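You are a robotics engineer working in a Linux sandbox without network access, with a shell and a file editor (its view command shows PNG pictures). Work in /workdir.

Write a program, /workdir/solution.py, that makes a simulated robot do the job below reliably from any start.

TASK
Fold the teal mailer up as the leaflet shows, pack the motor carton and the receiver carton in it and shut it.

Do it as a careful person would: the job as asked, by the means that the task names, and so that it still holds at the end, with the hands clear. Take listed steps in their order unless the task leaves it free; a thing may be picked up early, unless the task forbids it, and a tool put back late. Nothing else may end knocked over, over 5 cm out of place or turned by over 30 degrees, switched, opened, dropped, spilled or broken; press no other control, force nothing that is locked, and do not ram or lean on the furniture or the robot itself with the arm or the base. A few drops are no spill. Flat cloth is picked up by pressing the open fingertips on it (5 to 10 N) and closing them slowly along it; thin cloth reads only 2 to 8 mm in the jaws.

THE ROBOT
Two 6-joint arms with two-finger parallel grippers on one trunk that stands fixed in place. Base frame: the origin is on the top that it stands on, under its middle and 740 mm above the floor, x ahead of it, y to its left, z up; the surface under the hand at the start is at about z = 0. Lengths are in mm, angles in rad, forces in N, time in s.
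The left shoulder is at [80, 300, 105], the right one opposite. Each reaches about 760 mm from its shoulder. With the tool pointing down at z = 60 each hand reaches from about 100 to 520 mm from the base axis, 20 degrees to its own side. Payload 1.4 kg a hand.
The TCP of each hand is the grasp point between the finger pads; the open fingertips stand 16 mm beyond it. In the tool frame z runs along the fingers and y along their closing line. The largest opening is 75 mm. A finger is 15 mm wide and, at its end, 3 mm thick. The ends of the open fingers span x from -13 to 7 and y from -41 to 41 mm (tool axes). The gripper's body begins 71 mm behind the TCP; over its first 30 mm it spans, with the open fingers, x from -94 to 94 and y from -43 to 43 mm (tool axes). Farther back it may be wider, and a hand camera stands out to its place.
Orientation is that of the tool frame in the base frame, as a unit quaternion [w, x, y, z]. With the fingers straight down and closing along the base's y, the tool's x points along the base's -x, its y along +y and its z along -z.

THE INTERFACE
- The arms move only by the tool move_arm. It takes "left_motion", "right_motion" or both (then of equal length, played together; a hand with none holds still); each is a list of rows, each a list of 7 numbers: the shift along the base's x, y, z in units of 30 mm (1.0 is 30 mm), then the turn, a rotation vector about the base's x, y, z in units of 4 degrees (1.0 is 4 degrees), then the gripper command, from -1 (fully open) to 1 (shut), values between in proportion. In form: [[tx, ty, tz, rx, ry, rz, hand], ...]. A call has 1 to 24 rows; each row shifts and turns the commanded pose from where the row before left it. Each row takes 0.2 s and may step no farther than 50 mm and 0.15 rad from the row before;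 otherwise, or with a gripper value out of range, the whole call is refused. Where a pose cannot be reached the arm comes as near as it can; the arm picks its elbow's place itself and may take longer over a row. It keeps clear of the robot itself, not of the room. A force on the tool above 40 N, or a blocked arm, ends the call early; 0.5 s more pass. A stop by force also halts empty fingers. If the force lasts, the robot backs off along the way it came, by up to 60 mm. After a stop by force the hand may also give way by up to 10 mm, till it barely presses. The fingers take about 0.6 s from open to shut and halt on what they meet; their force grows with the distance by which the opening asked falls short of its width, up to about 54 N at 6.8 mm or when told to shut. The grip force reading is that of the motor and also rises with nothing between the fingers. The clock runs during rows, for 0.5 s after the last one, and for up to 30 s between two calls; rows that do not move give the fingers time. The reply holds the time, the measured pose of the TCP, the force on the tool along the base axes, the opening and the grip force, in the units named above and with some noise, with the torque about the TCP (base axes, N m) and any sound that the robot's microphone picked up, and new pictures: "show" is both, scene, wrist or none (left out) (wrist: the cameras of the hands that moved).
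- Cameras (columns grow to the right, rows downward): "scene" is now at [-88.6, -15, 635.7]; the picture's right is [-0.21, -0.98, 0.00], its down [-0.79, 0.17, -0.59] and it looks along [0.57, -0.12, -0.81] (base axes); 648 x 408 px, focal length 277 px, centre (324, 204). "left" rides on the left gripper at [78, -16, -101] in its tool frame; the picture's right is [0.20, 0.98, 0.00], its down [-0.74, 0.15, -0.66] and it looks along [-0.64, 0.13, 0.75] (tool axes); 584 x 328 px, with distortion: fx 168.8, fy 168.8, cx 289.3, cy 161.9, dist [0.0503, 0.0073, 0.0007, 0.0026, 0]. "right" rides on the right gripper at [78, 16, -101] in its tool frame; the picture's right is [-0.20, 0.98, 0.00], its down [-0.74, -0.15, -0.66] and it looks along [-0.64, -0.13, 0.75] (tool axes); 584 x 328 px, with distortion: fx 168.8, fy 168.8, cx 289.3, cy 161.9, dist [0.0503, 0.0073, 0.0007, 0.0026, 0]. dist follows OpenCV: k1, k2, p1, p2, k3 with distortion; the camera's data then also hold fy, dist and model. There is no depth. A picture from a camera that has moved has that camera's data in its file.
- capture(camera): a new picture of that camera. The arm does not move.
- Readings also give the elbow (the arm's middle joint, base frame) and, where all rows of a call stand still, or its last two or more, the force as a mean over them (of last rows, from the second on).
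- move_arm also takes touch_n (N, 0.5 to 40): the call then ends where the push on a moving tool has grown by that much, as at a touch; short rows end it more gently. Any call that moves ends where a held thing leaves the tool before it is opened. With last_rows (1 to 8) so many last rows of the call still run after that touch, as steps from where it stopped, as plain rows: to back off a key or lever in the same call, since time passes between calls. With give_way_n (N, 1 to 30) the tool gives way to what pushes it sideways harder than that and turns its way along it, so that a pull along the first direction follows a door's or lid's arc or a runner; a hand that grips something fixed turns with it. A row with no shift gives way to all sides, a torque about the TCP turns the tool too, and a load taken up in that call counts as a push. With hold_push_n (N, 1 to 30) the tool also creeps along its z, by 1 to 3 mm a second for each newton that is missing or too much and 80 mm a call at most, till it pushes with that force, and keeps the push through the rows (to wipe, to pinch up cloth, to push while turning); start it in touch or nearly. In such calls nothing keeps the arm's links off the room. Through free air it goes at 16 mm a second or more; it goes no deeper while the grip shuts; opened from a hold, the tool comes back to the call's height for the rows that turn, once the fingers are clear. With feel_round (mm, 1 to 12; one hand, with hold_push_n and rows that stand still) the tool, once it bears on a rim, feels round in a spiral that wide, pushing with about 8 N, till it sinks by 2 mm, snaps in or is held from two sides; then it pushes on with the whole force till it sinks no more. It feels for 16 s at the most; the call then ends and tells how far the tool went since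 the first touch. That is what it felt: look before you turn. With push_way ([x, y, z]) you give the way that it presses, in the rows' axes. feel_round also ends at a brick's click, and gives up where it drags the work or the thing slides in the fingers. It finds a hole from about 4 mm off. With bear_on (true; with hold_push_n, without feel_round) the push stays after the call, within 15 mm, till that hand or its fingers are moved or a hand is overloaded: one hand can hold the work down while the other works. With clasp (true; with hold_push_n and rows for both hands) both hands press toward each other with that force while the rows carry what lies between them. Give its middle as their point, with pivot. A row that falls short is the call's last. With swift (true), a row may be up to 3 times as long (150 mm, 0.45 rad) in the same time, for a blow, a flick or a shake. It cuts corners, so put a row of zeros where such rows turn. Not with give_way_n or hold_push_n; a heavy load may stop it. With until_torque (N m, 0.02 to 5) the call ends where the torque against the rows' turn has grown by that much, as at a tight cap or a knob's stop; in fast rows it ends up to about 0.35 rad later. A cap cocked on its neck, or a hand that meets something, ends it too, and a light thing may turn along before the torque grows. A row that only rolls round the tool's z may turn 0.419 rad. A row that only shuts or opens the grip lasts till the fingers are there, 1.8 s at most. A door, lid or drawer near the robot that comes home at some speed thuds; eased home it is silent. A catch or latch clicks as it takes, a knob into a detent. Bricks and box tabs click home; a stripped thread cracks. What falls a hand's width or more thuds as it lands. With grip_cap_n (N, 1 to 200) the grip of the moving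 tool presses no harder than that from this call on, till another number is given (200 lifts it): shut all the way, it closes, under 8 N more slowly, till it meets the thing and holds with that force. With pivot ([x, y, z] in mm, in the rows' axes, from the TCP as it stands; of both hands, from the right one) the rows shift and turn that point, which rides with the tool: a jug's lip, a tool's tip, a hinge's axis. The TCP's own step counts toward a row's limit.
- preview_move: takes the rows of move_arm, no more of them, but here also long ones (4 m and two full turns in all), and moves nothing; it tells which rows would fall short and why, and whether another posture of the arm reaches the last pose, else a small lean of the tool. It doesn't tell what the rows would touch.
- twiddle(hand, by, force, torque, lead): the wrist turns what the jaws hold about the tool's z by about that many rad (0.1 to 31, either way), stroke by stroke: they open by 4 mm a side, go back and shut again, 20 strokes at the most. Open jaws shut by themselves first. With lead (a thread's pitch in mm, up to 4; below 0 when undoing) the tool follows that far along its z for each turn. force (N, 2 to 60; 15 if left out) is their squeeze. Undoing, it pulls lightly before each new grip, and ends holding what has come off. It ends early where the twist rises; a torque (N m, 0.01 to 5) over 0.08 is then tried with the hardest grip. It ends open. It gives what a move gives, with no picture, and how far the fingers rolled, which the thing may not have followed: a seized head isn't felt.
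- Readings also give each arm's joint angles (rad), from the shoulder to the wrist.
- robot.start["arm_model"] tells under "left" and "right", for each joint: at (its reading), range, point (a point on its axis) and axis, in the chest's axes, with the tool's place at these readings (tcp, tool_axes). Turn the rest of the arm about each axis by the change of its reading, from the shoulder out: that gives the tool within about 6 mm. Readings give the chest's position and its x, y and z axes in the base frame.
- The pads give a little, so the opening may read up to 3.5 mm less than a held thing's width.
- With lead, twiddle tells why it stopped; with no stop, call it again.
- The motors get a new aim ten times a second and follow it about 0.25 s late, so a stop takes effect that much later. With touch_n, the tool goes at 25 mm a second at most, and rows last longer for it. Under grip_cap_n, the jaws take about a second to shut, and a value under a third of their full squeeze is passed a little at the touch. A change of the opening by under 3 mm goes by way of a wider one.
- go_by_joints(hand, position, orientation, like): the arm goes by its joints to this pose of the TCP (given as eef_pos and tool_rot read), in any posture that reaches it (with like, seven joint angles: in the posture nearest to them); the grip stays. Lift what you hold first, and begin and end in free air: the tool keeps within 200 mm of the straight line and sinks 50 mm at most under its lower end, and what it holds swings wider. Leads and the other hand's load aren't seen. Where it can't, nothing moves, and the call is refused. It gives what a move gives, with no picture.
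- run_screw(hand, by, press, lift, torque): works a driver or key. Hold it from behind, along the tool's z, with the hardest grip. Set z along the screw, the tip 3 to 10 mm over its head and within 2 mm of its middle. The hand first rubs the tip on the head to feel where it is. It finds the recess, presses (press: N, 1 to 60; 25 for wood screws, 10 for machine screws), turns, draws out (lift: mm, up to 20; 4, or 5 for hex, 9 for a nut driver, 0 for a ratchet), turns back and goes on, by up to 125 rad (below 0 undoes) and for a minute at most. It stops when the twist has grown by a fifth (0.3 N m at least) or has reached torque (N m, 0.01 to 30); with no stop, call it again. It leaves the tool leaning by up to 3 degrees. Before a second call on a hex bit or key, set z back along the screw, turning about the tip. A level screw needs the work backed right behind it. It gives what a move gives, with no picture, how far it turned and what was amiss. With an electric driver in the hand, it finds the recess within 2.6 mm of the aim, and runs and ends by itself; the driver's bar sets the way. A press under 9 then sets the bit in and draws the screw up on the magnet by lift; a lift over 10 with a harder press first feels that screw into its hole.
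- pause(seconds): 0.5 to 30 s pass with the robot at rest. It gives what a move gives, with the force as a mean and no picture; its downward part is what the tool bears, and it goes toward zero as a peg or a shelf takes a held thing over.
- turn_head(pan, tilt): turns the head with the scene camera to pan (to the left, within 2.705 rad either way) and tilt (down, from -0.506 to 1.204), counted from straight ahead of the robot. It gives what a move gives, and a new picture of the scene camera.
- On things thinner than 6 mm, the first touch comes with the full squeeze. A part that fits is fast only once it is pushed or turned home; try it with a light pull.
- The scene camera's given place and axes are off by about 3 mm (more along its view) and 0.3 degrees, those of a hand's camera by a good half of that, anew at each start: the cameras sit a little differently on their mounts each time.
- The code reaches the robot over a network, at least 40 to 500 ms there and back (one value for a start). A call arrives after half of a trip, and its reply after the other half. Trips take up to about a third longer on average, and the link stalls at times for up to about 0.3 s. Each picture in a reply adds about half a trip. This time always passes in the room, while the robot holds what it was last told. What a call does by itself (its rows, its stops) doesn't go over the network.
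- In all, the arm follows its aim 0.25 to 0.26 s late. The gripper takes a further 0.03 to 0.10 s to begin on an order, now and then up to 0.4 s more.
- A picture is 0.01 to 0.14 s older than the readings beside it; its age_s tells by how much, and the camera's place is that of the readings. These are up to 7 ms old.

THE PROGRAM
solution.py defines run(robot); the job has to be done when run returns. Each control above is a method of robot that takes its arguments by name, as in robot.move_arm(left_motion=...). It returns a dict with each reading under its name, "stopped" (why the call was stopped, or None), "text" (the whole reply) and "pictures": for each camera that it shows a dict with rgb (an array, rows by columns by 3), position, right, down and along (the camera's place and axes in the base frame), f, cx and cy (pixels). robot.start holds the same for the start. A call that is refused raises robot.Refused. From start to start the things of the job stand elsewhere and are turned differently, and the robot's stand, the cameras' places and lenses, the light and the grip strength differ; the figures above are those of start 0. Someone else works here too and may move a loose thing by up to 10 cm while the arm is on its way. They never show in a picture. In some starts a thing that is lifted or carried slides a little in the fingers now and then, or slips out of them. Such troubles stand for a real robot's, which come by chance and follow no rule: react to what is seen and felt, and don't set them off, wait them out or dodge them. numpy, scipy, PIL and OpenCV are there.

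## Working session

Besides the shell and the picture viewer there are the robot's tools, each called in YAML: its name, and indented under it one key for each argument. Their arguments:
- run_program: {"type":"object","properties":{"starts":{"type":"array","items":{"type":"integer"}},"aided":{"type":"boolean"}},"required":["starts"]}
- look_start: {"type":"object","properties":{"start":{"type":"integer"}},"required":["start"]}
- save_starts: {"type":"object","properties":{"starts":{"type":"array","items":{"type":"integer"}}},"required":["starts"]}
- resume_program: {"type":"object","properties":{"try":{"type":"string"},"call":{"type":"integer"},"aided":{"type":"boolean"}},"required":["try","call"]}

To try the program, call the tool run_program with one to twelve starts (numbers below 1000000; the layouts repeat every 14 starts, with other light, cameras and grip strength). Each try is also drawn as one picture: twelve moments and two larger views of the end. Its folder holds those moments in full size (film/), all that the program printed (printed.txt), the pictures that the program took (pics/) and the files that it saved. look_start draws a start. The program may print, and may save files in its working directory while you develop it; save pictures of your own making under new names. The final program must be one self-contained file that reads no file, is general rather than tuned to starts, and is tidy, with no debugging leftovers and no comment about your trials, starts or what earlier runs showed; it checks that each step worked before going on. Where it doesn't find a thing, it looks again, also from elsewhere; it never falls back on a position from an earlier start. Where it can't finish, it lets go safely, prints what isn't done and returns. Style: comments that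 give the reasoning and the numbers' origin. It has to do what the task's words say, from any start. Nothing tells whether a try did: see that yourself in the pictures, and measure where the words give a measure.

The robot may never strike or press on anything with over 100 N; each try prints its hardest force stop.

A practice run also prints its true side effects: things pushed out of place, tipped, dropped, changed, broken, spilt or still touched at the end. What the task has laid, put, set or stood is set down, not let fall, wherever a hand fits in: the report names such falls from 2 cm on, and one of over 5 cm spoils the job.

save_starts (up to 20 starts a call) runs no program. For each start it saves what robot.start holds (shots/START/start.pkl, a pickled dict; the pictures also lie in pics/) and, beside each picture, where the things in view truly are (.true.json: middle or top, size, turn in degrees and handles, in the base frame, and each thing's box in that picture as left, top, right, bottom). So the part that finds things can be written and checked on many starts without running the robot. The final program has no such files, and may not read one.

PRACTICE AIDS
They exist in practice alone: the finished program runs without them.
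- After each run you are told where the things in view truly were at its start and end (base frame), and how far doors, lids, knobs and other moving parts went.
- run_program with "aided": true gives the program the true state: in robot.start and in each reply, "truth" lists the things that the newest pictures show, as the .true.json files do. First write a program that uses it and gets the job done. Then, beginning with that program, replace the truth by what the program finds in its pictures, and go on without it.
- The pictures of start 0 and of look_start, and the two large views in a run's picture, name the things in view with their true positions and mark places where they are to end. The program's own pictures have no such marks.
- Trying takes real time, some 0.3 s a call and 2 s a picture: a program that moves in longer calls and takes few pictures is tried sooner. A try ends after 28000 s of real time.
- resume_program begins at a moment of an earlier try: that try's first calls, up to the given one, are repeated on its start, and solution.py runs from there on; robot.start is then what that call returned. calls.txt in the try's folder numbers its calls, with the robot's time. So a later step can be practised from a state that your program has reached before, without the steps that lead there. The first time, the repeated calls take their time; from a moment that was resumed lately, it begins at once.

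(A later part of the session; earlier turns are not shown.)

```bash
cd /workdir && ls && ls dev src && wc -l src/*.py && cat src/f_fold.py
```

```text
__pycache__
dev
pics
runs
shots
solution.py
src
src_070
start0
tmp
dev:
b.sh
base.py
c1.py
c2.py
c3.py
clr.py
col.py
devkit.py
dry.py
e1.py
e2.py
e3.py
e4.py
fake.py
flat.py
g1.py
g2.py
j1.py
kin.py
kit.py
l.sh
lay.py
lg.sh
m1.py
m2.py
m3.py
mk.sh
mont.py
n1.py
n2.py
n3.py
n4.py
n5.py
n6.py
n7.py
ops.py
q1.py
rect.py
rs.py
sim.py
sub.py
t.py
t1.py
tr.py
tw.py
v.sh
v1.py
v10.py
v11.py
v12.py
v13.py
v14.py
v15.py
v16.py
v2.py
v3.py
v4.py
v5.py
v6.py
v7.py
v8.py
v9.py
v9h.py
vkit.py
w1.py
x1.py

src:
a_core.py
b_sight.py
c_eyes.py
d_job.py
e_cartons.py
f_fold.py
g_run.py
  346 src/a_core.py
  357 src/b_sight.py
  114 src/c_eyes.py
  148 src/d_job.py
  132 src/e_cartons.py
  520 src/f_fold.py
   14 src/g_run.py
 1631 total


# --------------------------------------------------------------------------- folding

# A crease springs back to about 0.6 of the angle that it was bent to, so each is bent far past the
# angle at which it is to stay. The mailer's places keep its base on a bench that ends at x = 300.
QUARTER = (245, -40, 90)        # the front wall points at the right hand
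STATION = {"left": (256, -44, -16), "right": (254, -18, 12)}      # for work on that side
WING_STATION = {"left": (248, -35, 8), "right": (245, -18, -10)}
LID_STATION = (241, -11, 0)
# At the side walls the hand works just ahead of the middle, leaning so that its wide side clears the lid.
SIDE_U, SIDE_PITCH = -3, 30


def arc(r, angle, off=0):
    """Distance from the base's middle and height of a point r along the front or back wall, raised
    by the angle, and `off` to its outside."""
    return fold((49 + r, 0, CARD / 2 - off), back=angle)[[0, 2]]


def leaning(cam, toward, angle):
    """Tool axes for a hand whose top leans by the angle toward a bearing."""
    return turn_deg([-sind(toward), cosd(toward), 0], angle) @ attitude(cam)


def side_on(tilt):
    """Tool axes for a hand that comes at the flat lid from the side, with a finger on either face,
    and points toward the hinge by the tilt."""
    z, x = np.array([-sind(tilt), -cosd(tilt), 0]), np.array([-cosd(tilt), sind(tilt), 0])
    return np.column_stack([x, np.cross(z, x), z])


def moved(way, shift):
    return Way(way.tip + shift, way.R, way.width, (0, 0, 0))


class Folder(Packer):
    def is_at(self, place, distance=15, angle=8):
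        off = self.eyes.place() - place
        return np.hypot(*off[:2]) < distance and abs(wrap(off[2])) < angle

    def press(self, h, f, spot, pose, force, height=70):
        """Holds the card down on the bench with the shut fingertips."""
        at = lambda z, force=0: f.way((*spot, z), pose, 0, (0, 0, -force))
        self.hands.go({h: [at(height), at(14)]}, step=25)
        self.hands.go({h: [at(4), at(4, force)]}, step=6, rest=1)

    def release(self, h, height=70):
        self.hands.go({h: [Way(force=(0, 0, 0)), Way(self.hands.goal[h].tip * [1, 1, 0] + height * UP)]}, step=20)

    def stroke(self, goal):
        """Both hands press on the flat blank, 184 mm apart, and turn and shift it toward the goal.
        It follows about four fifths of their turn."""
        H, f, off = self.hands, self.frame("left"), goal - self.eyes.place()
        shift, wanted = np.r_[off[:2], 0] / max(1, abs(wrap(off[2])) / 45), np.clip(wrap(off[2]) / 0.8, -70, 70)

        def spot(h, k):
            bearing = 90 * SIGN[h] + spin * (k - 0.5)
            return f.point((10, 0, 0)) + k * shift + [ahead + 92 * cosd(bearing), 92 * sind(bearing), 0]

        def at(h, k, z, force=0, pull=0):
            way = Frame(spot(h, k), h).way((0, 0, z), (cam[h], 16, 0), 0, (0, 0, -force))
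            way.force += pull * unit(spot(h, k + 0.01) - spot(h, k) + [1e-9, 0, 0])
            return way

        def on_card(h):
            u, v, _ = f.local(spot(h, 0))
            return abs(u) < 98 and abs(v) < 108 or 0 < u < 240 and abs(v) < 60

        # Near the post and the arms' columns the hands press further forward and turn it less.
        options = []
        for spin in (wanted, wanted / 2, 0):
            for ahead in (0, 25, 50, 75):
                rooms = {h: [] for h in HANDS}
                for bearing in (180, 160, 200):
                    cam = dict.fromkeys(HANDS, bearing)
                    for h in HANDS:
                        rooms[h].append((min(45, self.room(h, [at(h, k, 4) for k in (0, 1)])), -abs(bearing - 180), bearing))
                if all(map(on_card, HANDS)):
                    options.append((min(max(rooms[h])[0] for h in HANDS) + 0.2 * abs(spin) - 0.02 * ahead,
                                    spin, ahead, [max(rooms[h])[2] for h in HANDS]))
        _, spin, ahead, bearings = max(options)
        cam = dict(zip(HANDS, bearings))
        H.go({h: [moved(at(h, 0, 45), [35, 0, 0]), at(h, 0, 25)] for h in HANDS})
        H.go({h: [at(h, 0, 8), at(h, 0, 4, 7)] for h in HANDS}, step=12, rest=1)
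        H.go({h: [at(h, k, 4, 7, 3.5) for k in np.linspace(0, 1, 7)[1:]] for h in HANDS}, step=6, rest=1)
        H.go({h: [at(h, 1, 4), at(h, 1, 30)] for h in HANDS}, step=15, rest=1)
        self.look({"yaw": self.eyes["yaw"] + 0.8 * spin}, ())

    def flick(self):
        """No finger gets under a panel that lies flat. A fingertip pushes on the front wall's cut
        edge with 14 N, so that it does not slip, and lifts it with the 3 N that the crease takes."""
        H, f, edge = self.hands, self.frame("right", -90), 109.5
        at = lambda v, z, force=(0, 0, 0): f.way((20, v + 1, z), (180, 0, 0), 0, force)

        def lifted(a):
            lift = 3.1 * min(1, a / 18)
            return at(*arc(60.5, a, 1.5), (0, -14 * cosd(a) - lift * sind(a), -14 * sind(a) + lift * cosd(a)))

        H.go({"right": [at(edge + 14, 60), at(edge + 12, 8)]}, step=25)
        H.go({"right": [at(edge + 10, 0, (0, 0, -4)), at(edge, 0, (0, -2, -4)), at(edge, 0, (0, -14, -4))]}, step=4, rest=1)
        H.go({"right": [lifted(a) for a in np.linspace(0, 34, 7)]}, step=3)
        H.go({"right": [lifted(20), at(*arc(60.5, 17, 1.5), (0, -3, 0)), at(edge + 15, 25)]}, step=10)
        H.go({"right": f.way((22, 135, 30), (180, 55, 0), 0)}, step=20, rest=1)
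        self.look(hands=["right"])

    def front_wall(self, attempt):
        """The left hand holds the base down; the right one gets under the wall and lays it over."""
        H = self.hands
        self.until("turning the blank", lambda: self.is_at(QUARTER), lambda n: self.stroke(QUARTER), 8)
        self.park()
        self.look()
        self.press("left", self.frame("left", -90), (0, 20), (180, 25, 0), 27)
        self.until("lifting the front wall's edge", lambda: self.eyes["front"] > 6, lambda n: self.flick())
        f = self.frame("right", -90)

        def at(a, off=3, force=0):
            v, z = arc(48, a, off)
            return f.way((22, v, max(z, 3.5)), (180, np.interp(a, [30, 100, 160], [55, 45, 25]), 0), 0,
                         force * np.array([0, -sind(a), cosd(a)]))

        low = lambda v, z, force: f.way((22, v, z), (180, 55, 0), 0, force)
        H.go({"right": [low(125, 25, (0, 0, 0)), low(120, 3.5, (0, 0, -1))]}, step=12, rest=1)
        H.go({"right": low(97, 3.5, (0, -3, -1))}, step=5, rest=1)
        H.go({"right": [at(a, force=3) for a in np.linspace(10, 120, 15)]}, step=10, rest=1)
        H.go({"right": [at(a, force=4.5) for a in np.linspace(125, 165, 8)]}, step=5, rest=2)
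        H.go({"right": [at(a) for a in np.linspace(165, 60, 8)] + [moved(at(60, 20), 50 * UP)]}, step=20)
        self.release("left")
        self.park()
        self.look({"front": 83})

    def swing(self, attempt):
        """Takes the blank by its upright front wall and turns it to HOME."""
        H, start, (u, z) = self.hands, self.eyes.place(), arc(35, self.eyes["front"])
        at = lambda place, up, width: Frame(place, "left").way((-u if width else -49, 25, z + up), (90, 0, 10), width)
        off = np.r_[(HOME - start)[:2], wrap(HOME[2] - start[2])]
        H.go({"left": [at(start, 60, 40), at(start, 0, 40)]}, step=20)
        H.go({"left": at(start, 0, 0)}, step=3, rest=3)
        H.go({"left": [at(start + k * off, 0, 0) for k in np.linspace(0, 1, 8)]}, step=15, rest=1)
        H.go({"left": Way(width=40)}, rest=3)
        H.go({"left": at(HOME, 60, 40)})
        self.park()
        self.look(zip(("x", "y", "yaw"), HOME))

    def back_wall(self, attempt):
        """The lid overhangs the bench, so the right hand gets under it and lifts it with the back
        wall. The left hand holds the base, and moves out to the side wall before the lid gets to it."""
        H, start = self.hands, self.eyes["back"] - 15
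        self.until("turning the blank round", lambda: self.is_at(HOME, 20), self.swing)
        f, g = self.frame("right"), self.frame("left")

        def under_lid(a):
            u, z = arc(173, a, np.interp(a, [0, 60, 90, 130], [30, 20, 8, 3]))
            pose = (180, np.interp(a, [0, 20, 90, 150], [64, 68, 55, 30]), np.interp(a, [80, 120], [0, -10]))
            return f.way((u, np.interp(a, [60, 90], [35, 42]), z), pose, 0)

        def on_wall(a, force=0, off=3):
            (u, z), push = arc(52, a, off), 165 if force > 5 else a
            return f.way((u, 20, z), (180, np.interp(a, [120, 130, 146], [35, 32, 15]), -5), 0,
                         force * np.array([-sind(push), 0, cosd(push)]))

        if start < 15:
            start = 32
            self.press("left", g, (-8, 55), (90, 0, 33), 18, 90)
            H.go({"right": [f.way((222, 130, 60), (180, 64, 5), 0), f.way((222, 105, -25), (180, 64, 0), 0),
                            f.way((222, 35, -38), (180, 64, 0), 0)]}, step=25)
            H.go({"right": [under_lid(a) for a in np.linspace(0, 76, 10)]}, step=25, rest=1)
            H.go({"right": [under_lid(a) for a in np.linspace(76, start, 6)]}, step=25)
            self.release("left", 40)
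        else:
            H.go({"right": [moved(under_lid(start), f.axes @ [0, out, 0]) for out in (130, 0)]}, step=25)
        H.go({"left": g.way((0, 137, 50), (180, 28, 0), 0)})
        self.press("left", g, (0, 137), (180, 28, 0), 20, 40)
        H.go({"right": [under_lid(a) for a in np.linspace(start, 130, 13)]}, step=25, rest=1)
        # The last of the way is pressed on the wall itself, or the lid's crease would give instead.
        # The ears bear on the side walls by then, and their creases yield by a degree or two a second.
        H.go({"right": [on_wall(130, 2, 6), on_wall(138, 4)]}, step=15, rest=1)
        H.go({"right": [on_wall(143, 10), on_wall(147, 18)]}, step=6, rest=1)
        for force in range(19, 27):
            u, _, z = f.local(H.tip("right"))
            if np.degrees(np.arctan2(z - CARD / 2, u - 49)) > 151.5 + 4 * attempt:
                break
            H.go({"right": on_wall(149, force)}, rest=2)
        H.go({"right": [on_wall(a) for a in np.linspace(146, 85, 6)]
              + [on_wall(85, 0, 15), moved(on_wall(85, 0, 15), f.axes @ [20, 145, 20])]}, step=20)
        self.release("left")
        self.park()
        self.look({"back": 85, "left back ear": -20, "right back ear": -20})

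    def on_front(self, f, a, width, up=0, force=0):
        """A hand that comes from its side and has the front wall, at the angle a, between its fingers."""
        return f.way(fold((-88, 54, CARD / 2), front=a) + [-0.2 * up, 0, up], (90, max(a - 90, -14), 27 - up / 8), width, (0, 0, -force))

    def hold_front(self, h, place):
        """Takes the mailer by its front wall, moves it to a place and holds it down there. A hand
        that holds it already keeps it where it is."""
        if self.holding and self.holding[0] == h:
            return
        self.let_go()
        H, f, a = self.hands, self.frame(h), self.eyes["front"]
        H.go({h: [self.on_front(f, a, 36, up) for up in (60, 0)]}, step=25)
        H.go({h: [self.on_front(f, a, width) for width in (14, 10.5, 7, 0)]}, rest=1)
        if H.width(h) > 8:
            raise Setback("the front wall is not in the grip")
        self.carry(h, place)

    def carry(self, h, place):
        """Slides the held mailer to a place, so slowly that cartons in it stay where they are."""
        f = Frame(place, h)
        self.hands.go({h: [self.on_front(f, 90, 0), self.on_front(f, 90, 0, force=10)]}, step=3, rest=1)
        self.holding = h, f, 90
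        self.look({**dict(zip(("x", "y", "yaw"), place)), "front": 90})
        if not self.is_at(place, 20, 10):
            raise Setback("the mailer has not come along")

    def let_go(self):
        if self.holding:
            (h, f, a), self.holding = self.holding, None
            self.hands.go({h: [Way(force=(0, 0, 0)), Way(width=7), Way(width=36), Way(width=36), self.on_front(f, a, 36, 60)]}, step=25)
            self.park(h)
            self.look()

    def back_ear(self, h):
        """Two sweeps of the fingertip: one from behind the wall, and one from the side that takes
        the ear nearly flat onto the wall."""
        self.hold_front(OTHER[h], STATION[h])
        H, f, back = self.hands, self.frame(h), min(self.eyes["back"], 86)

        def at(a, R, force=0):
            # The push on the ear also turns the wall: forward at first, then backward.
            angles = dict(back_ear=a, back=back + force * np.interp(a, [0, 90, 150], [3, 0, -8]))
            return f.way(fold((71, 113.7, -4), **angles), R, 0, spin(**angles) @ [0, 0, force])

        R = leaning(195, 104, 56)
        H.go({h: [moved(at(-20, R), f.axes @ shift) for shift in ([20, 55, 40], [28, 25, 15], [28, 0, 0])]}, step=25)
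        H.go({h: [at(a, R, 1.7 * (a > -10)) for a in np.linspace(-20, 118, 9)]}, step=10, rest=2)
        H.go({h: [at(a, R) for a in (95, 70, 45)] + [moved(at(35, R), f.axes @ [0, 60, 30])]}, step=14, rest=1)
        R = leaning(80, 116, 48)
        H.go({h: [moved(at(18, R), f.axes @ shift) for shift in ([-20, 75, 35], [-8, 28, 8], [0, 0, 0])]}, step=20, rest=1)
        H.go({h: [at(a, R, 1.7 * (a > 45)) for a in np.linspace(28, 172, 13)]}, step=12, rest=1)
        H.go({h: [at(a, R) for a in np.linspace(157, 80, 5)] + [moved(at(80, R), f.axes @ [-10, 45, 15])]}, step=20, rest=1)
        self.look({f"{h} back ear": 90})

    def front_ear(self, h):
        self.hold_front(OTHER[h], STATION[h])
        H, f = self.hands, self.frame(h)

        def at(a, force=0):
            angles = dict(front_ear=a, front=self.eyes["front"])
            return f.way(fold((-82, 112.7, -4), **angles), leaning(92, 84, 46), 0, spin(**angles) @ [0, 0, force])

        H.go({h: [moved(at(0), f.axes @ [0, 45, 10]), moved(at(-50), f.axes @ [-5, 30, 10]), at(-50)]}, step=25)
        H.go({h: [at(a, 1.7 * (a > 0)) for a in np.linspace(-35, 158, 15)]}, step=12, rest=1)
        # Only from behind the wall does an ear that still stands out show against the bench.
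        H.go({h: [at(a) for a in np.linspace(143, 70, 6)]
              + [moved(at(70), f.axes @ shift) for shift in ([0, 60, 30], [80, 85, 40])]}, step=20, rest=1)
        self.look({f"{h} front ear": 90})
        self.park(h)
< truncated lines 354-372 >
...ll."""
        H, f, (o, g, upright) = self.hands, self.frame(h), self.holding
        held, tipped, edge = self.on_front(g, upright, 0), turn_deg(g.axes[:, 0], 8 * SIGN[h]), g.point((0, 83, 0))
        low = lambda v, z: f.way((SIDE_U, v, z), (180, 48, 0), 0)

        def raised(a, force=0):
            return f.way(fold((SIDE_U, 194, -4 - 17 * sind(max(42 - a, 0))), outer=a),
                         (180, np.interp(a, [15, 90], [48, 60]), np.interp(a, [10, 60], [0, SIDE_PITCH])), 0,
                         spin(outer=a) @ [0, 0, force])

        H.go({o: Way(edge + tipped @ (held.tip - edge) + 2 * UP, tipped @ held.R, 0, (0, 0, 0)), h: low(232, 40)}, step=25)
        H.go({h: [low(228, 7), low(194, 6)]}, step=14)
        H.go({o: [held, self.on_front(g, upright, 0, force=12)], h: raised(14)}, step=12, rest=1)
        H.go({h: [raised(a, 1) for a in np.linspace(14, 94, 9)]}, step=18, rest=1)

    def raise_sprung_side(self, h):
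        """A side that has sprung open is taken between the open fingers, the lower one under it."""
        H, f, start = self.hands, self.frame(h), min(self.eyes[f"{h} outer"], 85) - 10

        def at(a, out=0):
            return f.way(fold((SIDE_U, 138, -2), outer=a) + [0, out, 0], (180, 55, SIDE_PITCH), OPEN, finger=(0, 1, -1))

        H.go({h: [at(start, 75), at(start)]}, step=20)
        H.go({h: [at(a) for a in np.linspace(start, 92, 6)]}, step=12, rest=1)

    def side_wall(self, h):
        """Raises the outer wall, rolls the inner one over the ears and presses its tabs home."""
        self.hold_front(OTHER[h], STATION[h])
        H, again = self.hands, h in self.rolled
        if self.eyes["back"] < 83 and self.eyes[f"{h} outer"] < 70:
            self.right_back_wall(h)
        self.raise_sprung_side(h) if again else self.raise_side(h)
        self.look({f"{h} outer": 90}, ())
        if self.eyes[f"{h} outer"] < 70:
            raise Setback(f"the {h} outer wall has not come up")
        f, clicks = self.frame(h), H.clicks

        def rolled(a, width=None, load=1):
            """One finger turns the inner wall by a, while the other backs the outer wall. The first
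            slides away from the creases as it goes: under that pull the narrow top folds first."""
            inner, r = max(a - 90, min(a / 2, 7)), np.interp(a, [5, 60, 120, 155], [24, 30, 41, 48])
            tip = fold((SIDE_U, 151 + r, -0.5), inner=inner, top=a - inner, outer=90)
            roll = np.interp(a, [30, 45, 70, 90, 120, 150, 170], [60, 56, 42, 33, 20, 7, 3])
            if width is None:
                width = min(OPEN, (85.5 - tip[1]) / cosd(roll)) if a > 45 else OPEN
            force = load * spin(top=a, outer=90) @ [0, 1.5, 120 / (r + 7)]
            return f.way(tip, (180, roll, SIDE_PITCH), width, np.minimum(force, 0), finger=(0, -1, 1))

        if not again:
            H.go({h: [rolled(5, width, 0) for width in np.linspace(0, OPEN, 11)]}, step=12)
            H.go({h: [rolled(a) for a in (15, 30, 45)]}, step=6, rest=1)
        self.rolled.add(h)
        # The halts give the top's crease time to take its set.
        for angles in ((60, 72), (84, 96), (108, 120), (130, 140), (150, 155)):
            H.go({h: [rolled(a) for a in angles]}, step=6, rest=1)
        self.seat(h, clicks)

    def seat(self, h, clicks):
        """The fingers pinch the double wall to its finished thickness, which brings the tabs over
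        their slots, and slide down it, which pulls the tabs in. Tabs that stay in their slots
        without a click are pressed home from above."""
        H, f = self.hands, self.frame(h)
        at = lambda z, width, force=0: f.way((SIDE_U, 80, z), (180, 3, SIDE_PITCH), width, (0, 0, -force))
        for width, force in ((9.1, 8), (8.7, 13)):
            if H.clicks == clicks:
                H.go({h: at(21, width)}, step=3, rest=2)
                H.go({h: [at(19, width, 6), at(8, width, force)]}, step=2.5, rest=2)
                H.go({h: Way(force=(0, 0, 0))}, rest=1)
            if H.clicks == clicks:
                H.go({h: [Way(width=15), at(24, 15)]}, step=8)
        v = f.local(H.tip(h))[1]
        H.go({h: [Way(width=30), Way(width=30), f.way((SIDE_U - 15, v + 3, 80), (180, 6, SIDE_PITCH), 30)]}, step=20, rest=1)
        shut = {f"{h} {name}": 90 for name in ("outer", "top", "inner", "front ear", "back ear")}
        for spot in (0, -20, 15):
            if H.clicks == clicks:
                self.look(shut, ())
                if self.eyes[f"{h} outer"] < 80:
                    break
                top = lambda z, force=0: self.frame(h).way((spot, 79, z), (180, 10, SIDE_PITCH), 0, (0, 0, -force))
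                H.go({h: [top(80), top(80), top(66)]}, step=10)
                H.go({h: [top(62, 8), top(62, 18)]}, step=3, rest=3)
                H.go({h: [top(64), top(80)]}, step=10)
        self.park(h)
        if H.clicks > clicks:
            self.eyes.locked |= set(shut)
        self.look(shut)

    def fold_tray(self):
        eyes = self.eyes
        self.until("folding the front wall", lambda: eyes["front"] > 70, self.front_wall)
        eyes.travel["front"] = (70, 92)
        self.until("folding the back wall", lambda: eyes["back"] > 81.5, self.back_wall)
        self.clear_bench()
        for h in ("right", "left"):
            self.until(f"folding the {h} back ear", lambda: eyes[f"{h} back ear"] > 65, lambda n: self.back_ear(h))
            self.until(f"folding the {h} front ear", lambda: eyes[f"{h} front ear"] > 65, lambda n: self.front_ear(h))
        for h in ("left", "right"):
            self.until(f"folding the {h} side", lambda: f"{h} inner" in eyes.locked, lambda n: self.side_wall(h))
        self.bring_to(LID_STATION)

    def bring_to(self, place):
        """Leaves the tray standing free at a place."""
        def attempt(n):
            if not self.is_at(place, 5, 3):
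                self.carry(self.holding[0], place) if self.holding else self.hold_front("left", place)
            self.let_go()

        # The ears in the side walls now leave the front and back walls a few degrees of play.
        self.eyes.travel.update(front=(81, 92), back=(81, 92))
        self.until("moving the tray", lambda: self.is_at(place, 18, 9) and not self.holding, attempt)

    def tuck_flap(self, attempt):
        """The left hand pinches the lid below the crease. The right one twists the flap over, and
        then presses it further with one finger."""
        H, f, g = self.hands, self.frame("right"), self.frame("left")
        lid = dict(lid=self.eyes["lid"], back=self.eyes["back"])
        aside = lambda way, shift: moved(way, f.axes @ shift)

        def on_lid(width, out=0):
            return g.way(fold((158 + out * sind(24), 60 + out * cosd(24), CARD / 2), **lid), spin(**lid) @ side_on(24), width)

        def on_flap(a, width, out=0):
            return f.way(fold((237.5 + out * sind(55), 12 + out * cosd(55), CARD / 2), tuck=a, **lid),
                         spin(tuck=a, **lid) @ side_on(55), width)

        def over_flap(a, out=0, force=2):
            off = 1.5 + 3 * max(cosd(a), 0)
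            tip = (203.5 + 44 * cosd(a) + off * sind(a) + out, 12 + out, 1.5 + 44 * sind(a) - off * cosd(a))
            push = force * np.interp(a, [48, 88], [0, 1]) * np.array([-max(cosd(a), 0), 0, -sind(a)])
            return f.way(fold(tip, **lid), spin(**lid) @ side_on(55), 60, push, finger=(-1, 0, 0))

        H.go({"left": [on_lid(55, 90), on_lid(55)]}, step=25)
        H.go({"left": on_lid(0)}, rest=2)
        start = self.eyes["tuck"]
        H.go({"right": [aside(on_flap(start, 50), shift) for shift in ([0, 150, -50], [0, 90, -10], [0, 50, 0], [0, 0, 0])]}, step=25)
        H.go({"right": on_flap(start, 0)}, rest=2)
        H.go({"right": [on_flap(a, 0) for a in np.linspace(start, 94, 10)[1:]]}, step=20, rest=1)
        H.go({"right": [on_flap(a, 0) for a in np.linspace(94, 48, 5)[1:]] + [on_flap(48, 30)] * 2 + [on_flap(48, 30, 40)]}, step=20)
        H.go({"right": [over_flap(48, 25), over_flap(40)]}, step=20)
        H.go({"right": [over_flap(a) for a in np.linspace(48, 90, 6)]}, step=15, rest=1)
        H.go({"right": [over_flap(a) for a in np.linspace(90, 110 + 8 * attempt, 4)]}, step=8, rest=1)
        H.go({"right": [over_flap(a, force=0) for a in np.linspace(95, 55, 4)]
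              + [over_flap(55, 15, 0), aside(over_flap(55, 15, 0), [0, 90, 0])]}, step=15)
        H.go({"left": [on_lid(55)] * 3 + [on_lid(55, 90)]}, step=25)
        self.park()
        self.look({"tuck": 57})

    def wing(self, h, attempt):
        """One finger turns the wing in while the other backs the lid, and both pinch it nearly flat."""
        self.hold_front(OTHER[h], WING_STATION[h])
        H, f, start = self.hands, self.frame(h), self.eyes["back"] + 0.4 * self.eyes["lid"] - 12

        def at(a, back=90, out=0, width=None):
            off = 1.5 + 3 * max(cosd(a), 0)
            depth, force = 40 * sind(a) - off * cosd(a), 0
            if width is None:
                width = 60 if a < 100 else min(60, depth + np.interp(a, [100, 130], [12, 1.5]))
                force = 2.4 * (back > 80)
            tip = (154, 71.4 + 40 * cosd(a) + off * sind(a) + out, 1.5 + depth + np.interp(a, [0, 30, 90, 130], [0, 8, 5, 0]))
            return f.way(fold(tip, back=back), spin(back=90) @ side_on(24), width,
                         (-force * max(cosd(a), 0), -force * sind(a), 0), finger=(-1, 0, 0))

        H.go({h: [at(0, start, 60), at(0, start)]}, step=25)
        H.go({h: [at(0, back) for back in np.linspace(start, 90, 4)] + [at(a) for a in np.linspace(0, 100, 9)]}, step=12, rest=1)
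        H.go({h: [at(a) for a in np.linspace(100, 165 + 4 * attempt, 8)]}, step=8, rest=2)
        H.go({h: [at(a, width=72) for a in np.linspace(145, 85, 4)] + [at(85, out=70, width=72)]}, step=15)
        self.park(h)
        self.look({f"{h} wing": 90})

    def lean_front(self):
        """Leans the front wall out as far as its ears allow, which leaves the tuck flap 8 mm more
        room. The right hand presses on its side wall, or the tray would tip instead."""
        self.hold_front("left", WING_STATION["right"])
        H, f, g = self.hands, self.frame("right"), self.holding[1]
        on_side = lambda z, out=0, force=0: f.way((5, 77 + out, z), (180, 30, 15), 0, (0, 0, -force))
        H.go({"right": [on_side(85, 50), on_side(78, 9), on_side(69)]}, step=15, rest=1)
        H.go({"right": [on_side(62), on_side(62), on_side(62, 0, 8)]}, step=3, rest=1)
        H.go({"left": self.on_front(g, 79, 0, force=4)}, step=2, rest=3)
        H.go({"left": self.on_front(g, 82, 0)})
        H.go({"right": [on_side(64), on_side(78, 9), on_side(85, 50)]}, step=15)
        self.park("right")
        self.holding, self.eyes.state["front"] = ("left", g, 82), 82
        self.let_go()

    def shut(self, attempt):
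        """One finger lies on the tuck flap and one behind the lid. The flap is kept bent far enough
        to pass inside the front wall while the lid comes down; then the lid is pressed home."""
        upright = self.eyes["lid"] < 15
        if upright:
            self.lean_front()
        self.eyes.travel.update(lid=(-10, 95), tuck=(30, 95))
        H, f, flap, back = self.hands, self.frame("right"), min(self.eyes["tuck"], 75), self.eyes["back"]
        ajar = 0 if upright else self.eyes["lid"] + back - 90       # where an earlier attempt has left the lid
        v, r, bent, lag, lift = 4, 38, 116, 20, 2
        normal = lambda a: np.array([-sind(a), 0, cosd(a)])

        def on_flap(a, lid=0, lean=0, behind=0, up=0, load=0.7):
            """The flap at a and the lid at `lid`; the hand leans forward by `lean`, and the rear
            finger stays `behind` the lid. The forces are those that the two creases take."""
            if lid < ajar:
                lid, lean = ajar, ajar - lag
            angles = dict(lid=lid, back=np.interp(a, [flap + 10, 95], [back, 91]))
            tip = fold((203.5 + r, v, -1.5 * max(cosd(a + lid - lean), 0)), tuck=a, **angles)
            R, (along, _, across) = spin(back=90 + lean), spin(**angles).T
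            width = (tip - fold((150, 0, 0), **angles)) @ across / (R[:, 2] @ across)
            lever = (tip - width * R[:, 2] - fold((110, v, 0), **angles)) @ along
            on_tuck = 160 * np.interp(a, [flap, bent], [0.15, 1]) / r
            on_lid = max(0, 170 * min(1, lid / 15) - on_tuck * (r + 93.5 * cosd(a))) / lever * (behind == 0)
            force = load * (on_lid * normal(lid + 90) + on_tuck * normal(lid + a + 90))
            return f.way(tip + (up + lift) * UP, R @ side_on(50), min(OPEN, width + behind), np.minimum(force, [0, 99, 99]),
                         finger=R[:, 2])

        reach = 93.5 - r * sind(bent - 90 + lag) / cosd(lag)

        def on_lid(lid, lean, width, force=3, up=0):
            return f.way(fold((110 + reach, v, 0), lid=lid, back=91) + (up + lift) * UP, spin(back=90 + lean) @ side_on(50),
                         width, (0, 0, -force), finger=(1, 0, 1))

        if ajar < 60:
            start = on_flap(flap, behind=18, up=30, load=0)
            H.go({"right": [moved(start, f.axes @ [ajar * out / 150, out, up]) for out, up in ((150, -30), (90, 0), (0, 0))]}, step=25)
            H.go({"right": [on_flap(a, np.interp(a, [flap, 85], [0, 4]), np.interp(a, [70, 95], [0, 5 - lag]),
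                                    np.interp(a, [flap, 100], [18, 12])) for a in np.linspace(flap, 94, 6)]}, step=8, rest=1)
            H.go({"right": [on_flap(96, 5, 5 - lag, 5), on_flap(bent - 8, 7, 7 - lag)]}, step=4, rest=1)
            for a, lids, step in ((bent - 8, (10, 16, 22), 10), (bent - 8, (28, 33, 38), 10), (bent, (46, 50, 54), 8), (bent, (58, 63), 8)):
                H.go({"right": [on_flap(a, lid, lid - lag) for lid in lids]}, step=step, rest=1)
            H.go({"right": [on_lid(64, 33, 45), on_lid(64, 26, 50), on_lid(65, 20, 55), on_lid(67, 15, 60)]}, step=10, rest=1)
        else:
            H.go({"right": on_lid(67, 15, 60, 0, 30)})
        H.go({"right": [on_lid(lid, 12, 60) for lid in (72, 78, 84, 90)] + [on_lid(90, 12, 60, 10)]}, step=5, rest=2)
        # The front finger then squeezes the front wall against the flap, which holds by friction.
        H.go({"right": [on_lid(90, 12, width, 10) for width in np.linspace(56, 95.5 - reach, 8)]}, step=5, rest=2)
        H.go({"right": [on_lid(90, 12, 32, 6), on_lid(90, 12, 36, 6), on_lid(90, 12, 36, 0), on_lid(90, 12, 36, 0, 30)]}, step=6)
        H.go({"right": on_lid(90, 0, 60, 0, 100)})
        self.park()
        self.look({"lid": 90, "tuck": 90, "back": 90, "front": 90})

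    def close_lid(self):
        eyes = self.eyes
        self.bring_to(LID_STATION)
        self.until("folding the tuck flap", lambda: eyes["tuck"] > 45, self.tuck_flap)
        for h in HANDS:
            self.until(f"folding the {h} wing", lambda: eyes[f"{h} wing"] > 80, lambda n: self.wing(h, n))
        self.until("shutting the lid", lambda: eyes["lid"] + eyes["back"] > 175, self.shut)
```

```bash
cd /workdir && cat src/a_core.py
```

```text
import copy
import re

import cv2
import numpy as np
from scipy.ndimage import map_coordinates
from scipy.spatial.distance import cdist
from scipy.spatial.transform import Rotation

HANDS = ("left", "right")
OTHER = {"left": "right", "right": "left"}
SIGN = {"left": 1, "right": -1}
UP = np.array([0.0, 0.0, 1.0])


class GiveUp(Exception):
    """A step could not be completed."""


class Setback(GiveUp):
    """One attempt at a step went wrong."""


# --------------------------------------------------------------------------- geometry

def unit(v):
    v = np.asarray(v, float)
    return v / np.linalg.norm(v)


def turn(v):
    """Rotation matrix of a rotation vector (rad)."""
    x, y, z = v
    a = np.sqrt(x * x + y * y + z * z)
    K = np.array([[0, -z, y], [z, 0, -x], [-y, x, 0]], float)
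    if a < 1e-9:
        return np.eye(3) + K
    return np.eye(3) + np.sin(a) / a * K + (1 - np.cos(a)) / a ** 2 * K @ K


def turn_deg(axis, angle):
    return turn(np.asarray(axis, float) * np.radians(angle))


def turn_between(A, B):
    """Rotation vector that takes the axes A to the axes B."""
    return Rotation.from_matrix(B @ A.T).as_rotvec()


def shift_between(a, b):
    """Shift and turn from one pose (place, axes) to another."""
    return np.r_[b[0] - a[0], turn_between(a[1], b[1])]


def orthonormal(M):
    U, _, V = np.linalg.svd(M)
    return U @ V


def sind(a):
    return np.sin(np.radians(a))


def cosd(a):
    return np.cos(np.radians(a))


def wrap(a):
    return (a + 180) % 360 - 180


def attitude(cam, roll=0, pitch=0):
    """Tool axes for a hand that points down.

    cam is the bearing of the hand's camera side (the tool's x, the straight side of the fingers).
    pitch leans the hand's top toward that side; roll then leans it toward the bearing cam - 90.
    The closing line stays in the upright plane square to cam.
    """
    down = np.diag([1.0, -1.0, -1.0])
    return turn_deg(UP, cam) @ turn_deg([1, 0, 0], roll) @ turn_deg([0, 1, 0], pitch) @ down


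class Way:
    """A way point: the place midway between the fingertips, the tool's axes, the opening, and the
    force that the tips are to press with. What is None stays as it was."""

    def __init__(self, tip=None, R=None, width=None, force=None):
        self.tip = None if tip is None else np.asarray(tip, float)
        self.R = R
        self.width = width
        self.force = None if force is None else np.asarray(force, float)

    def after(self, last):
        pick = lambda a, b: b if a is None else a
        return Way(pick(self.tip, last.tip), pick(self.R, last.R),
                   pick(self.width, last.width), pick(self.force, last.force))


# --------------------------------------------------------------------------- arms

TIP = 16.0                      # fingertips beyond the TCP
OPEN = 75.0
JOINTS = [0, 1, 3, 4, 5, 6]     # the third of the seven readings is a dummy
# Joint stiffness (N m/rad) and the lag that friction causes (rad), both from the difference
# between commanded and measured joint angles under known loads and in free motion.
STIFFNESS = np.array([80.0, 80.0, 80.0, 10.0, 10.0, 10.0])
FRICTION_LAG = np.radians([0.25, 0.6, 0.65, 0.65, 0.5, 0.3])


class Arm:
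    """One arm's kinematics, in terms of its joint readings."""

    def __init__(self, model, chest):
        self.at = np.array(model["at"])[JOINTS]
        self.limits = np.array(model["range"])[JOINTS]
        self.points = np.array(model["point"])[JOINTS] + chest
        self.axes = np.array([unit(a) for a in np.array(model["axis"])[JOINTS]])
        self.tcp = np.array(model["tcp"]) + chest
        self.R = orthonormal(np.array(model["tool_axes"]).T)
        self.usual = self.solve(np.array([280, 220 * np.sign(self.points[0, 1]), 50]), attitude(180), self.at)[0]
        self.usual_place = self.pose(self.usual)[0]

    def corrected(self, errors):
        """The arm as it truly is. The errors are six joint offsets (degrees), how far the TCP is off
        in a usual posture (mm), and the tilt of the whole arm about x and y (degrees)."""
        arm, tilt = copy.copy(self), turn(np.radians([*errors[9:], 0]))
        arm.at = self.at - np.radians(errors[:6])
        shift = self.usual_place + errors[6:9] - tilt @ arm.pose(self.usual)[0]
        arm.points, arm.tcp = self.points @ tilt.T + shift, tilt @ self.tcp + shift
        arm.axes, arm.R = self.axes @ tilt.T, tilt @ self.R
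        return arm

    def chain(self, q):
        """TCP, tool axes, and each joint's point and axis at the joint angles q."""
        R, t = np.eye(3), np.zeros(3)
        points, axes = np.empty((6, 3)), np.empty((6, 3))
        for i in range(6):
            points[i], axes[i] = R @ self.points[i] + t, R @ self.axes[i]
            R = R @ turn(self.axes[i] * (q[i] - self.at[i]))
            t = points[i] - R @ self.points[i]
        return R @ self.tcp + t, R @ self.R, points, axes

    def pose(self, q):
        return self.chain(q)[:2]

    def solve(self, p, R, q, margin=None):
        """Joint angles for a TCP pose, starting from q, and the error left (mm; 150 mm a rad).
        With a margin the readings stay that far within their limits; where a limit is in the way,
        the fingertips keep their place and the tool leans instead."""
        q = np.array(q, float)
        low, high = (-np.inf, np.inf) if margin is None else self.limits.T + [[margin], [-margin]]
        for _ in range(50):
            now, R_now, points, axes = self.chain(q)
            tip = now + TIP * R_now[:, 2]
            error = np.r_[p + TIP * R[:, 2] - tip, 150 * turn_between(R_now, R)]
            J = np.vstack([np.cross(axes, tip - points).T, 150 * axes.T])
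            step = np.linalg.solve(J.T @ J + 25 * np.eye(6), J.T @ error)
            blocked = ((q <= low) & (step < 0)) | ((q >= high) & (step > 0))
            if blocked.any():
                weight = np.array([1, 1, 1, 0.15, 0.15, 0.15])
                J = J * weight[:, None] * ~blocked
                step = np.linalg.solve(J.T @ J + 25 * np.eye(6), J.T @ (error * weight))
            if np.abs(step).max() < 5e-5:
                break
            q = np.clip(q + step * min(1, 0.4 / np.abs(step).max()), low, high)
        return q, np.linalg.norm(error)

    def levers(self, q):
        """Joint torque (N m) for each newton at the fingertips: 6 x 3."""
        p, R, points, axes = self.chain(q)
        return np.cross(axes, p + TIP * R[:, 2] - points) / 1000


class Hands:
    """Moves the fingertips along way points in true coordinates.

    The joints are soft, so each row's command is the wanted posture plus what friction and the
    wanted contact force will take away from it.
    """

    def __init__(self, robot):
        self.robot = robot
        self.reading = dict(robot.start)
        chest = np.array(self.reading["chest position"])
        self.model = {h: Arm(robot.start["arm_model"][h], chest) for h in HANDS}   # as the controller has it
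        self.arm = dict(self.model)                                                # as calibrated
        self.command = {h: self.read_pose(h) for h in HANDS}
        self.clicks = 0
        self.heading = {h: np.zeros(6) for h in HANDS}      # each joint's last direction, -1 to 1
        self.goal = {h: Way(self.tip(h), self.pose(h)[1], OPEN, np.zeros(3)) for h in HANDS}

    def correct(self, h, errors):
        """Takes on a calibration; the hand stays where it is."""
        self.arm[h] = self.model[h].corrected(errors)
        self.goal[h] = Way(self.tip(h), self.pose(h)[1], self.goal[h].width, np.zeros(3))

    def joints(self, h):
        return np.array(self.reading[h + "_joint angles"])[JOINTS]

    def read_pose(self, h):
        w, x, y, z = self.reading[h + "_tool_rot"]
        return np.array(self.reading[h + "_eef_pos"]), Rotation.from_quat([x, y, z, w]).as_matrix()

    def fine_joints(self, h):
        """The pose reading has more digits than the joint readings."""
        return self.model[h].solve(*self.read_pose(h), self.joints(h))[0]

    def pose(self, h):
        return self.arm[h].pose(self.fine_joints(h))

    def tip(self, h):
        p, R = self.pose(h)
        return p + TIP * R[:, 2]

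    def width(self, h):
        return self.reading[h + "_width"]

    def take(self, reply):
        self.reading.update(reply)
        self.clicks += len(re.findall(r"heard:.*click", reply["text"]))
        return reply

    def arc_to(self, h, way, wide):
        """Way points that swing round the arm's first axis to `way`, at least so wide in the
        middle. The hand turns the way round that its last joint allows."""
        foot = self.arm[h].points[0] * [1, 1, 0]

        def polar(way):
            x, y, z = way.tip - foot
            bearing = np.degrees(np.arctan2(y, x))
            R = turn_deg(UP, -bearing) @ way.R
            lean = unit(np.cross(R[:, 2], UP) + [1e-9, 0, 0]) * np.arccos(np.clip(-R[2, 2], -1, 1))
            back = -turn(-lean) @ R[:, 0]
            return np.array([bearing, np.hypot(x, y), z, np.degrees(np.arctan2(back[1], back[0])), *lean])

        first, last, ways = polar(self.goal[h]), polar(way), []
        for k in np.linspace(0, 1, 9)[1:-1]:
            bearing, radius, z, twist, *lean = first + k * (last - first)
            radius += max(0, wide - radius) * min(1, 1.5 * np.sin(np.pi * k))
            about = turn_deg(UP, bearing)
            ways.append(Way(foot + about @ [radius, 0, z], about @ turn(lean) @ attitude(180 + twist), way.width))
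        return ways + [way]

    def line_to(self, h, way):
        last = self.goal[h]
        return [Way(last.tip + k * (way.tip - last.tip), turn(k * turn_between(last.R, way.R)) @ last.R, way.width)
                for k in np.linspace(0, 1, 9)[1:]]

    def plan(self, h, ways, step):
        """Cuts the way into rows. Each is (commanded pose, goal, joint headings)."""
        arm, last, heading = self.arm[h], self.goal[h], self.heading[h]
        q = arm.solve(last.tip - TIP * last.R[:, 2], last.R, self.joints(h), 0.02)[0]
        rows = []
        for way in ways:
            way = way.after(last)
            spin = turn_between(last.R, way.R)
            count = int(np.ceil(max(1e-6, np.linalg.norm(way.tip - last.tip) / step,
                                    np.linalg.norm(spin) / min(0.115, 0.012 * step),
                                    np.linalg.norm(way.force - last.force) / 4)))
            for k in np.arange(1, count + 1) / count:
                goal = Way(last.tip + k * (way.tip - last.tip), turn(k * spin) @ last.R, way.width,
                           last.force + k * (way.force - last.force))
                before = q
                q = arm.solve(goal.tip - TIP * goal.R[:, 2], goal.R, q, 0.02)[0]
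                heading = np.clip(heading + (q - before) / np.radians(0.05), -1, 1)
                aim = q + heading * FRICTION_LAG + arm.levers(q) @ goal.force / STIFFNESS
                aim = np.clip(aim, arm.limits[:, 0] + 0.003, arm.limits[:, 1] - 0.003)
                rows.append((self.model[h].pose(aim), goal, heading))
            last = way
        return rows

    def go(self, moves, step=35, rest=0, **options):
        """moves maps each hand to a way point or a list of them; step is mm a row (0.2 s)."""
        plans = {h: self.plan(h, w if isinstance(w, list) else [w], step) for h, w in moves.items()}
        rows = [{h: plan[min(i, len(plan) - 1)] for h, plan in plans.items()}
                for i in range(max(map(len, plans.values())) + rest)]
        idle = {h: (self.command[h], self.goal[h], self.heading[h]) for h in HANDS if h not in moves}
        while rows:
            # A stop takes the pressure off a hand that only holds; it is put back with the next rows.
            restored = {h: row for h, row in idle.items() if self.command[h] is not row[0]}
            rows = self.split([{**restored, **row} for row in rows])
            rows = rows[self.send(rows[:24], options):]

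    def split(self, rows):
        """The interface allows 50 mm and 0.15 rad a row; longer ones are cut up."""
        short, last = [], dict(self.command)
        for row in rows:
            steps = {h: shift_between(last[h], row[h][0]) for h in row}
            parts = int(np.ceil(max(max(np.linalg.norm(s[:3]) / 49, np.linalg.norm(s[3:]) / 0.147, 1e-6)
                                    for s in steps.values())))
            for k in np.arange(1, parts + 1) / parts:
                short.append({h: ((last[h][0] + k * s[:3], turn(k * s[3:]) @ last[h][1]), *row[h][1:])
                              for h, s in steps.items()})
            last.update({h: row[h][0] for h in row})
        return short

    def send(self, rows, options):
        """Plays the rows in one call and tells how many of them ran."""
        motion = {}
        for h in rows[0]:
            poses = [self.command[h]] + [row[h][0] for row in rows]
            steps = [shift_between(a, b) for a, b in zip(poses, poses[1:])]
            motion[h + "_motion"] = [[*map(float, s[:3] / 30), *map(float, np.degrees(s[3:]) / 4),
                                      float(1 - 2 * row[h][1].width / OPEN)] for s, row in zip(steps, rows)]
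        reply = self.take(self.robot.move_arm(**motion, **options))
        stopped = re.search(r"stopped in row (\d+)", reply["text"])
        done = int(stopped.group(1)) if stopped else len(rows)
        for h in rows[0]:
            self.command[h], self.goal[h], self.heading[h] = rows[done - 1][h]
        if stopped or any("out of reach" in key for key in reply):
            # A stop sets the commanded poses of both hands to the measured ones.
            self.command = {h: self.read_pose(h) for h in HANDS}
            # Card between open fingers counts as held, and losing touch with it as a slip.
            if "left the tool" in reply["text"]:
                return done - 1
            for h in HANDS:
                self.heading[h] = np.zeros(6)
                self.goal[h] = Way(self.tip(h), self.pose(h)[1], self.goal[h].width, np.zeros(3))
            raise Setback(reply["stopped"] or "a pose was out of reach")
        return done


class Frame:
    """The mailer's frame as one hand sees it: origin under the middle of the base, u toward the
    lid, v toward that hand's own side, z up. Both hands can so share one description of a move."""

    def __init__(self, place, hand):
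        self.origin = np.array([place[0], place[1], 0.0])
        self.yaw, self.sign = place[2], SIGN[hand]
        self.axes = turn_deg(UP, self.yaw) @ np.diag([1.0, self.sign, 1.0])

    def point(self, p):
        return self.origin + self.axes @ np.asarray(p, float)

    def local(self, p):
        return self.axes.T @ (p - self.origin)

    def way(self, p, pose, width, force=(0, 0, 0), finger=None):
        """pose is (cam, roll, pitch) or the tool's axes. With finger, p is the tip of the finger
        that lies toward that direction."""
        R = attitude(*pose) if len(np.shape(pose)) == 1 else pose
        R = self.axes @ R @ np.diag([1.0, self.sign, 1.0])
        tip = self.point(p)
        if finger is not None:
            tip = tip - np.sign(R[:, 1] @ self.axes @ finger) * width / 2 * R[:, 1]
        return Way(tip, R, width, self.axes @ np.asarray(force, float))
```

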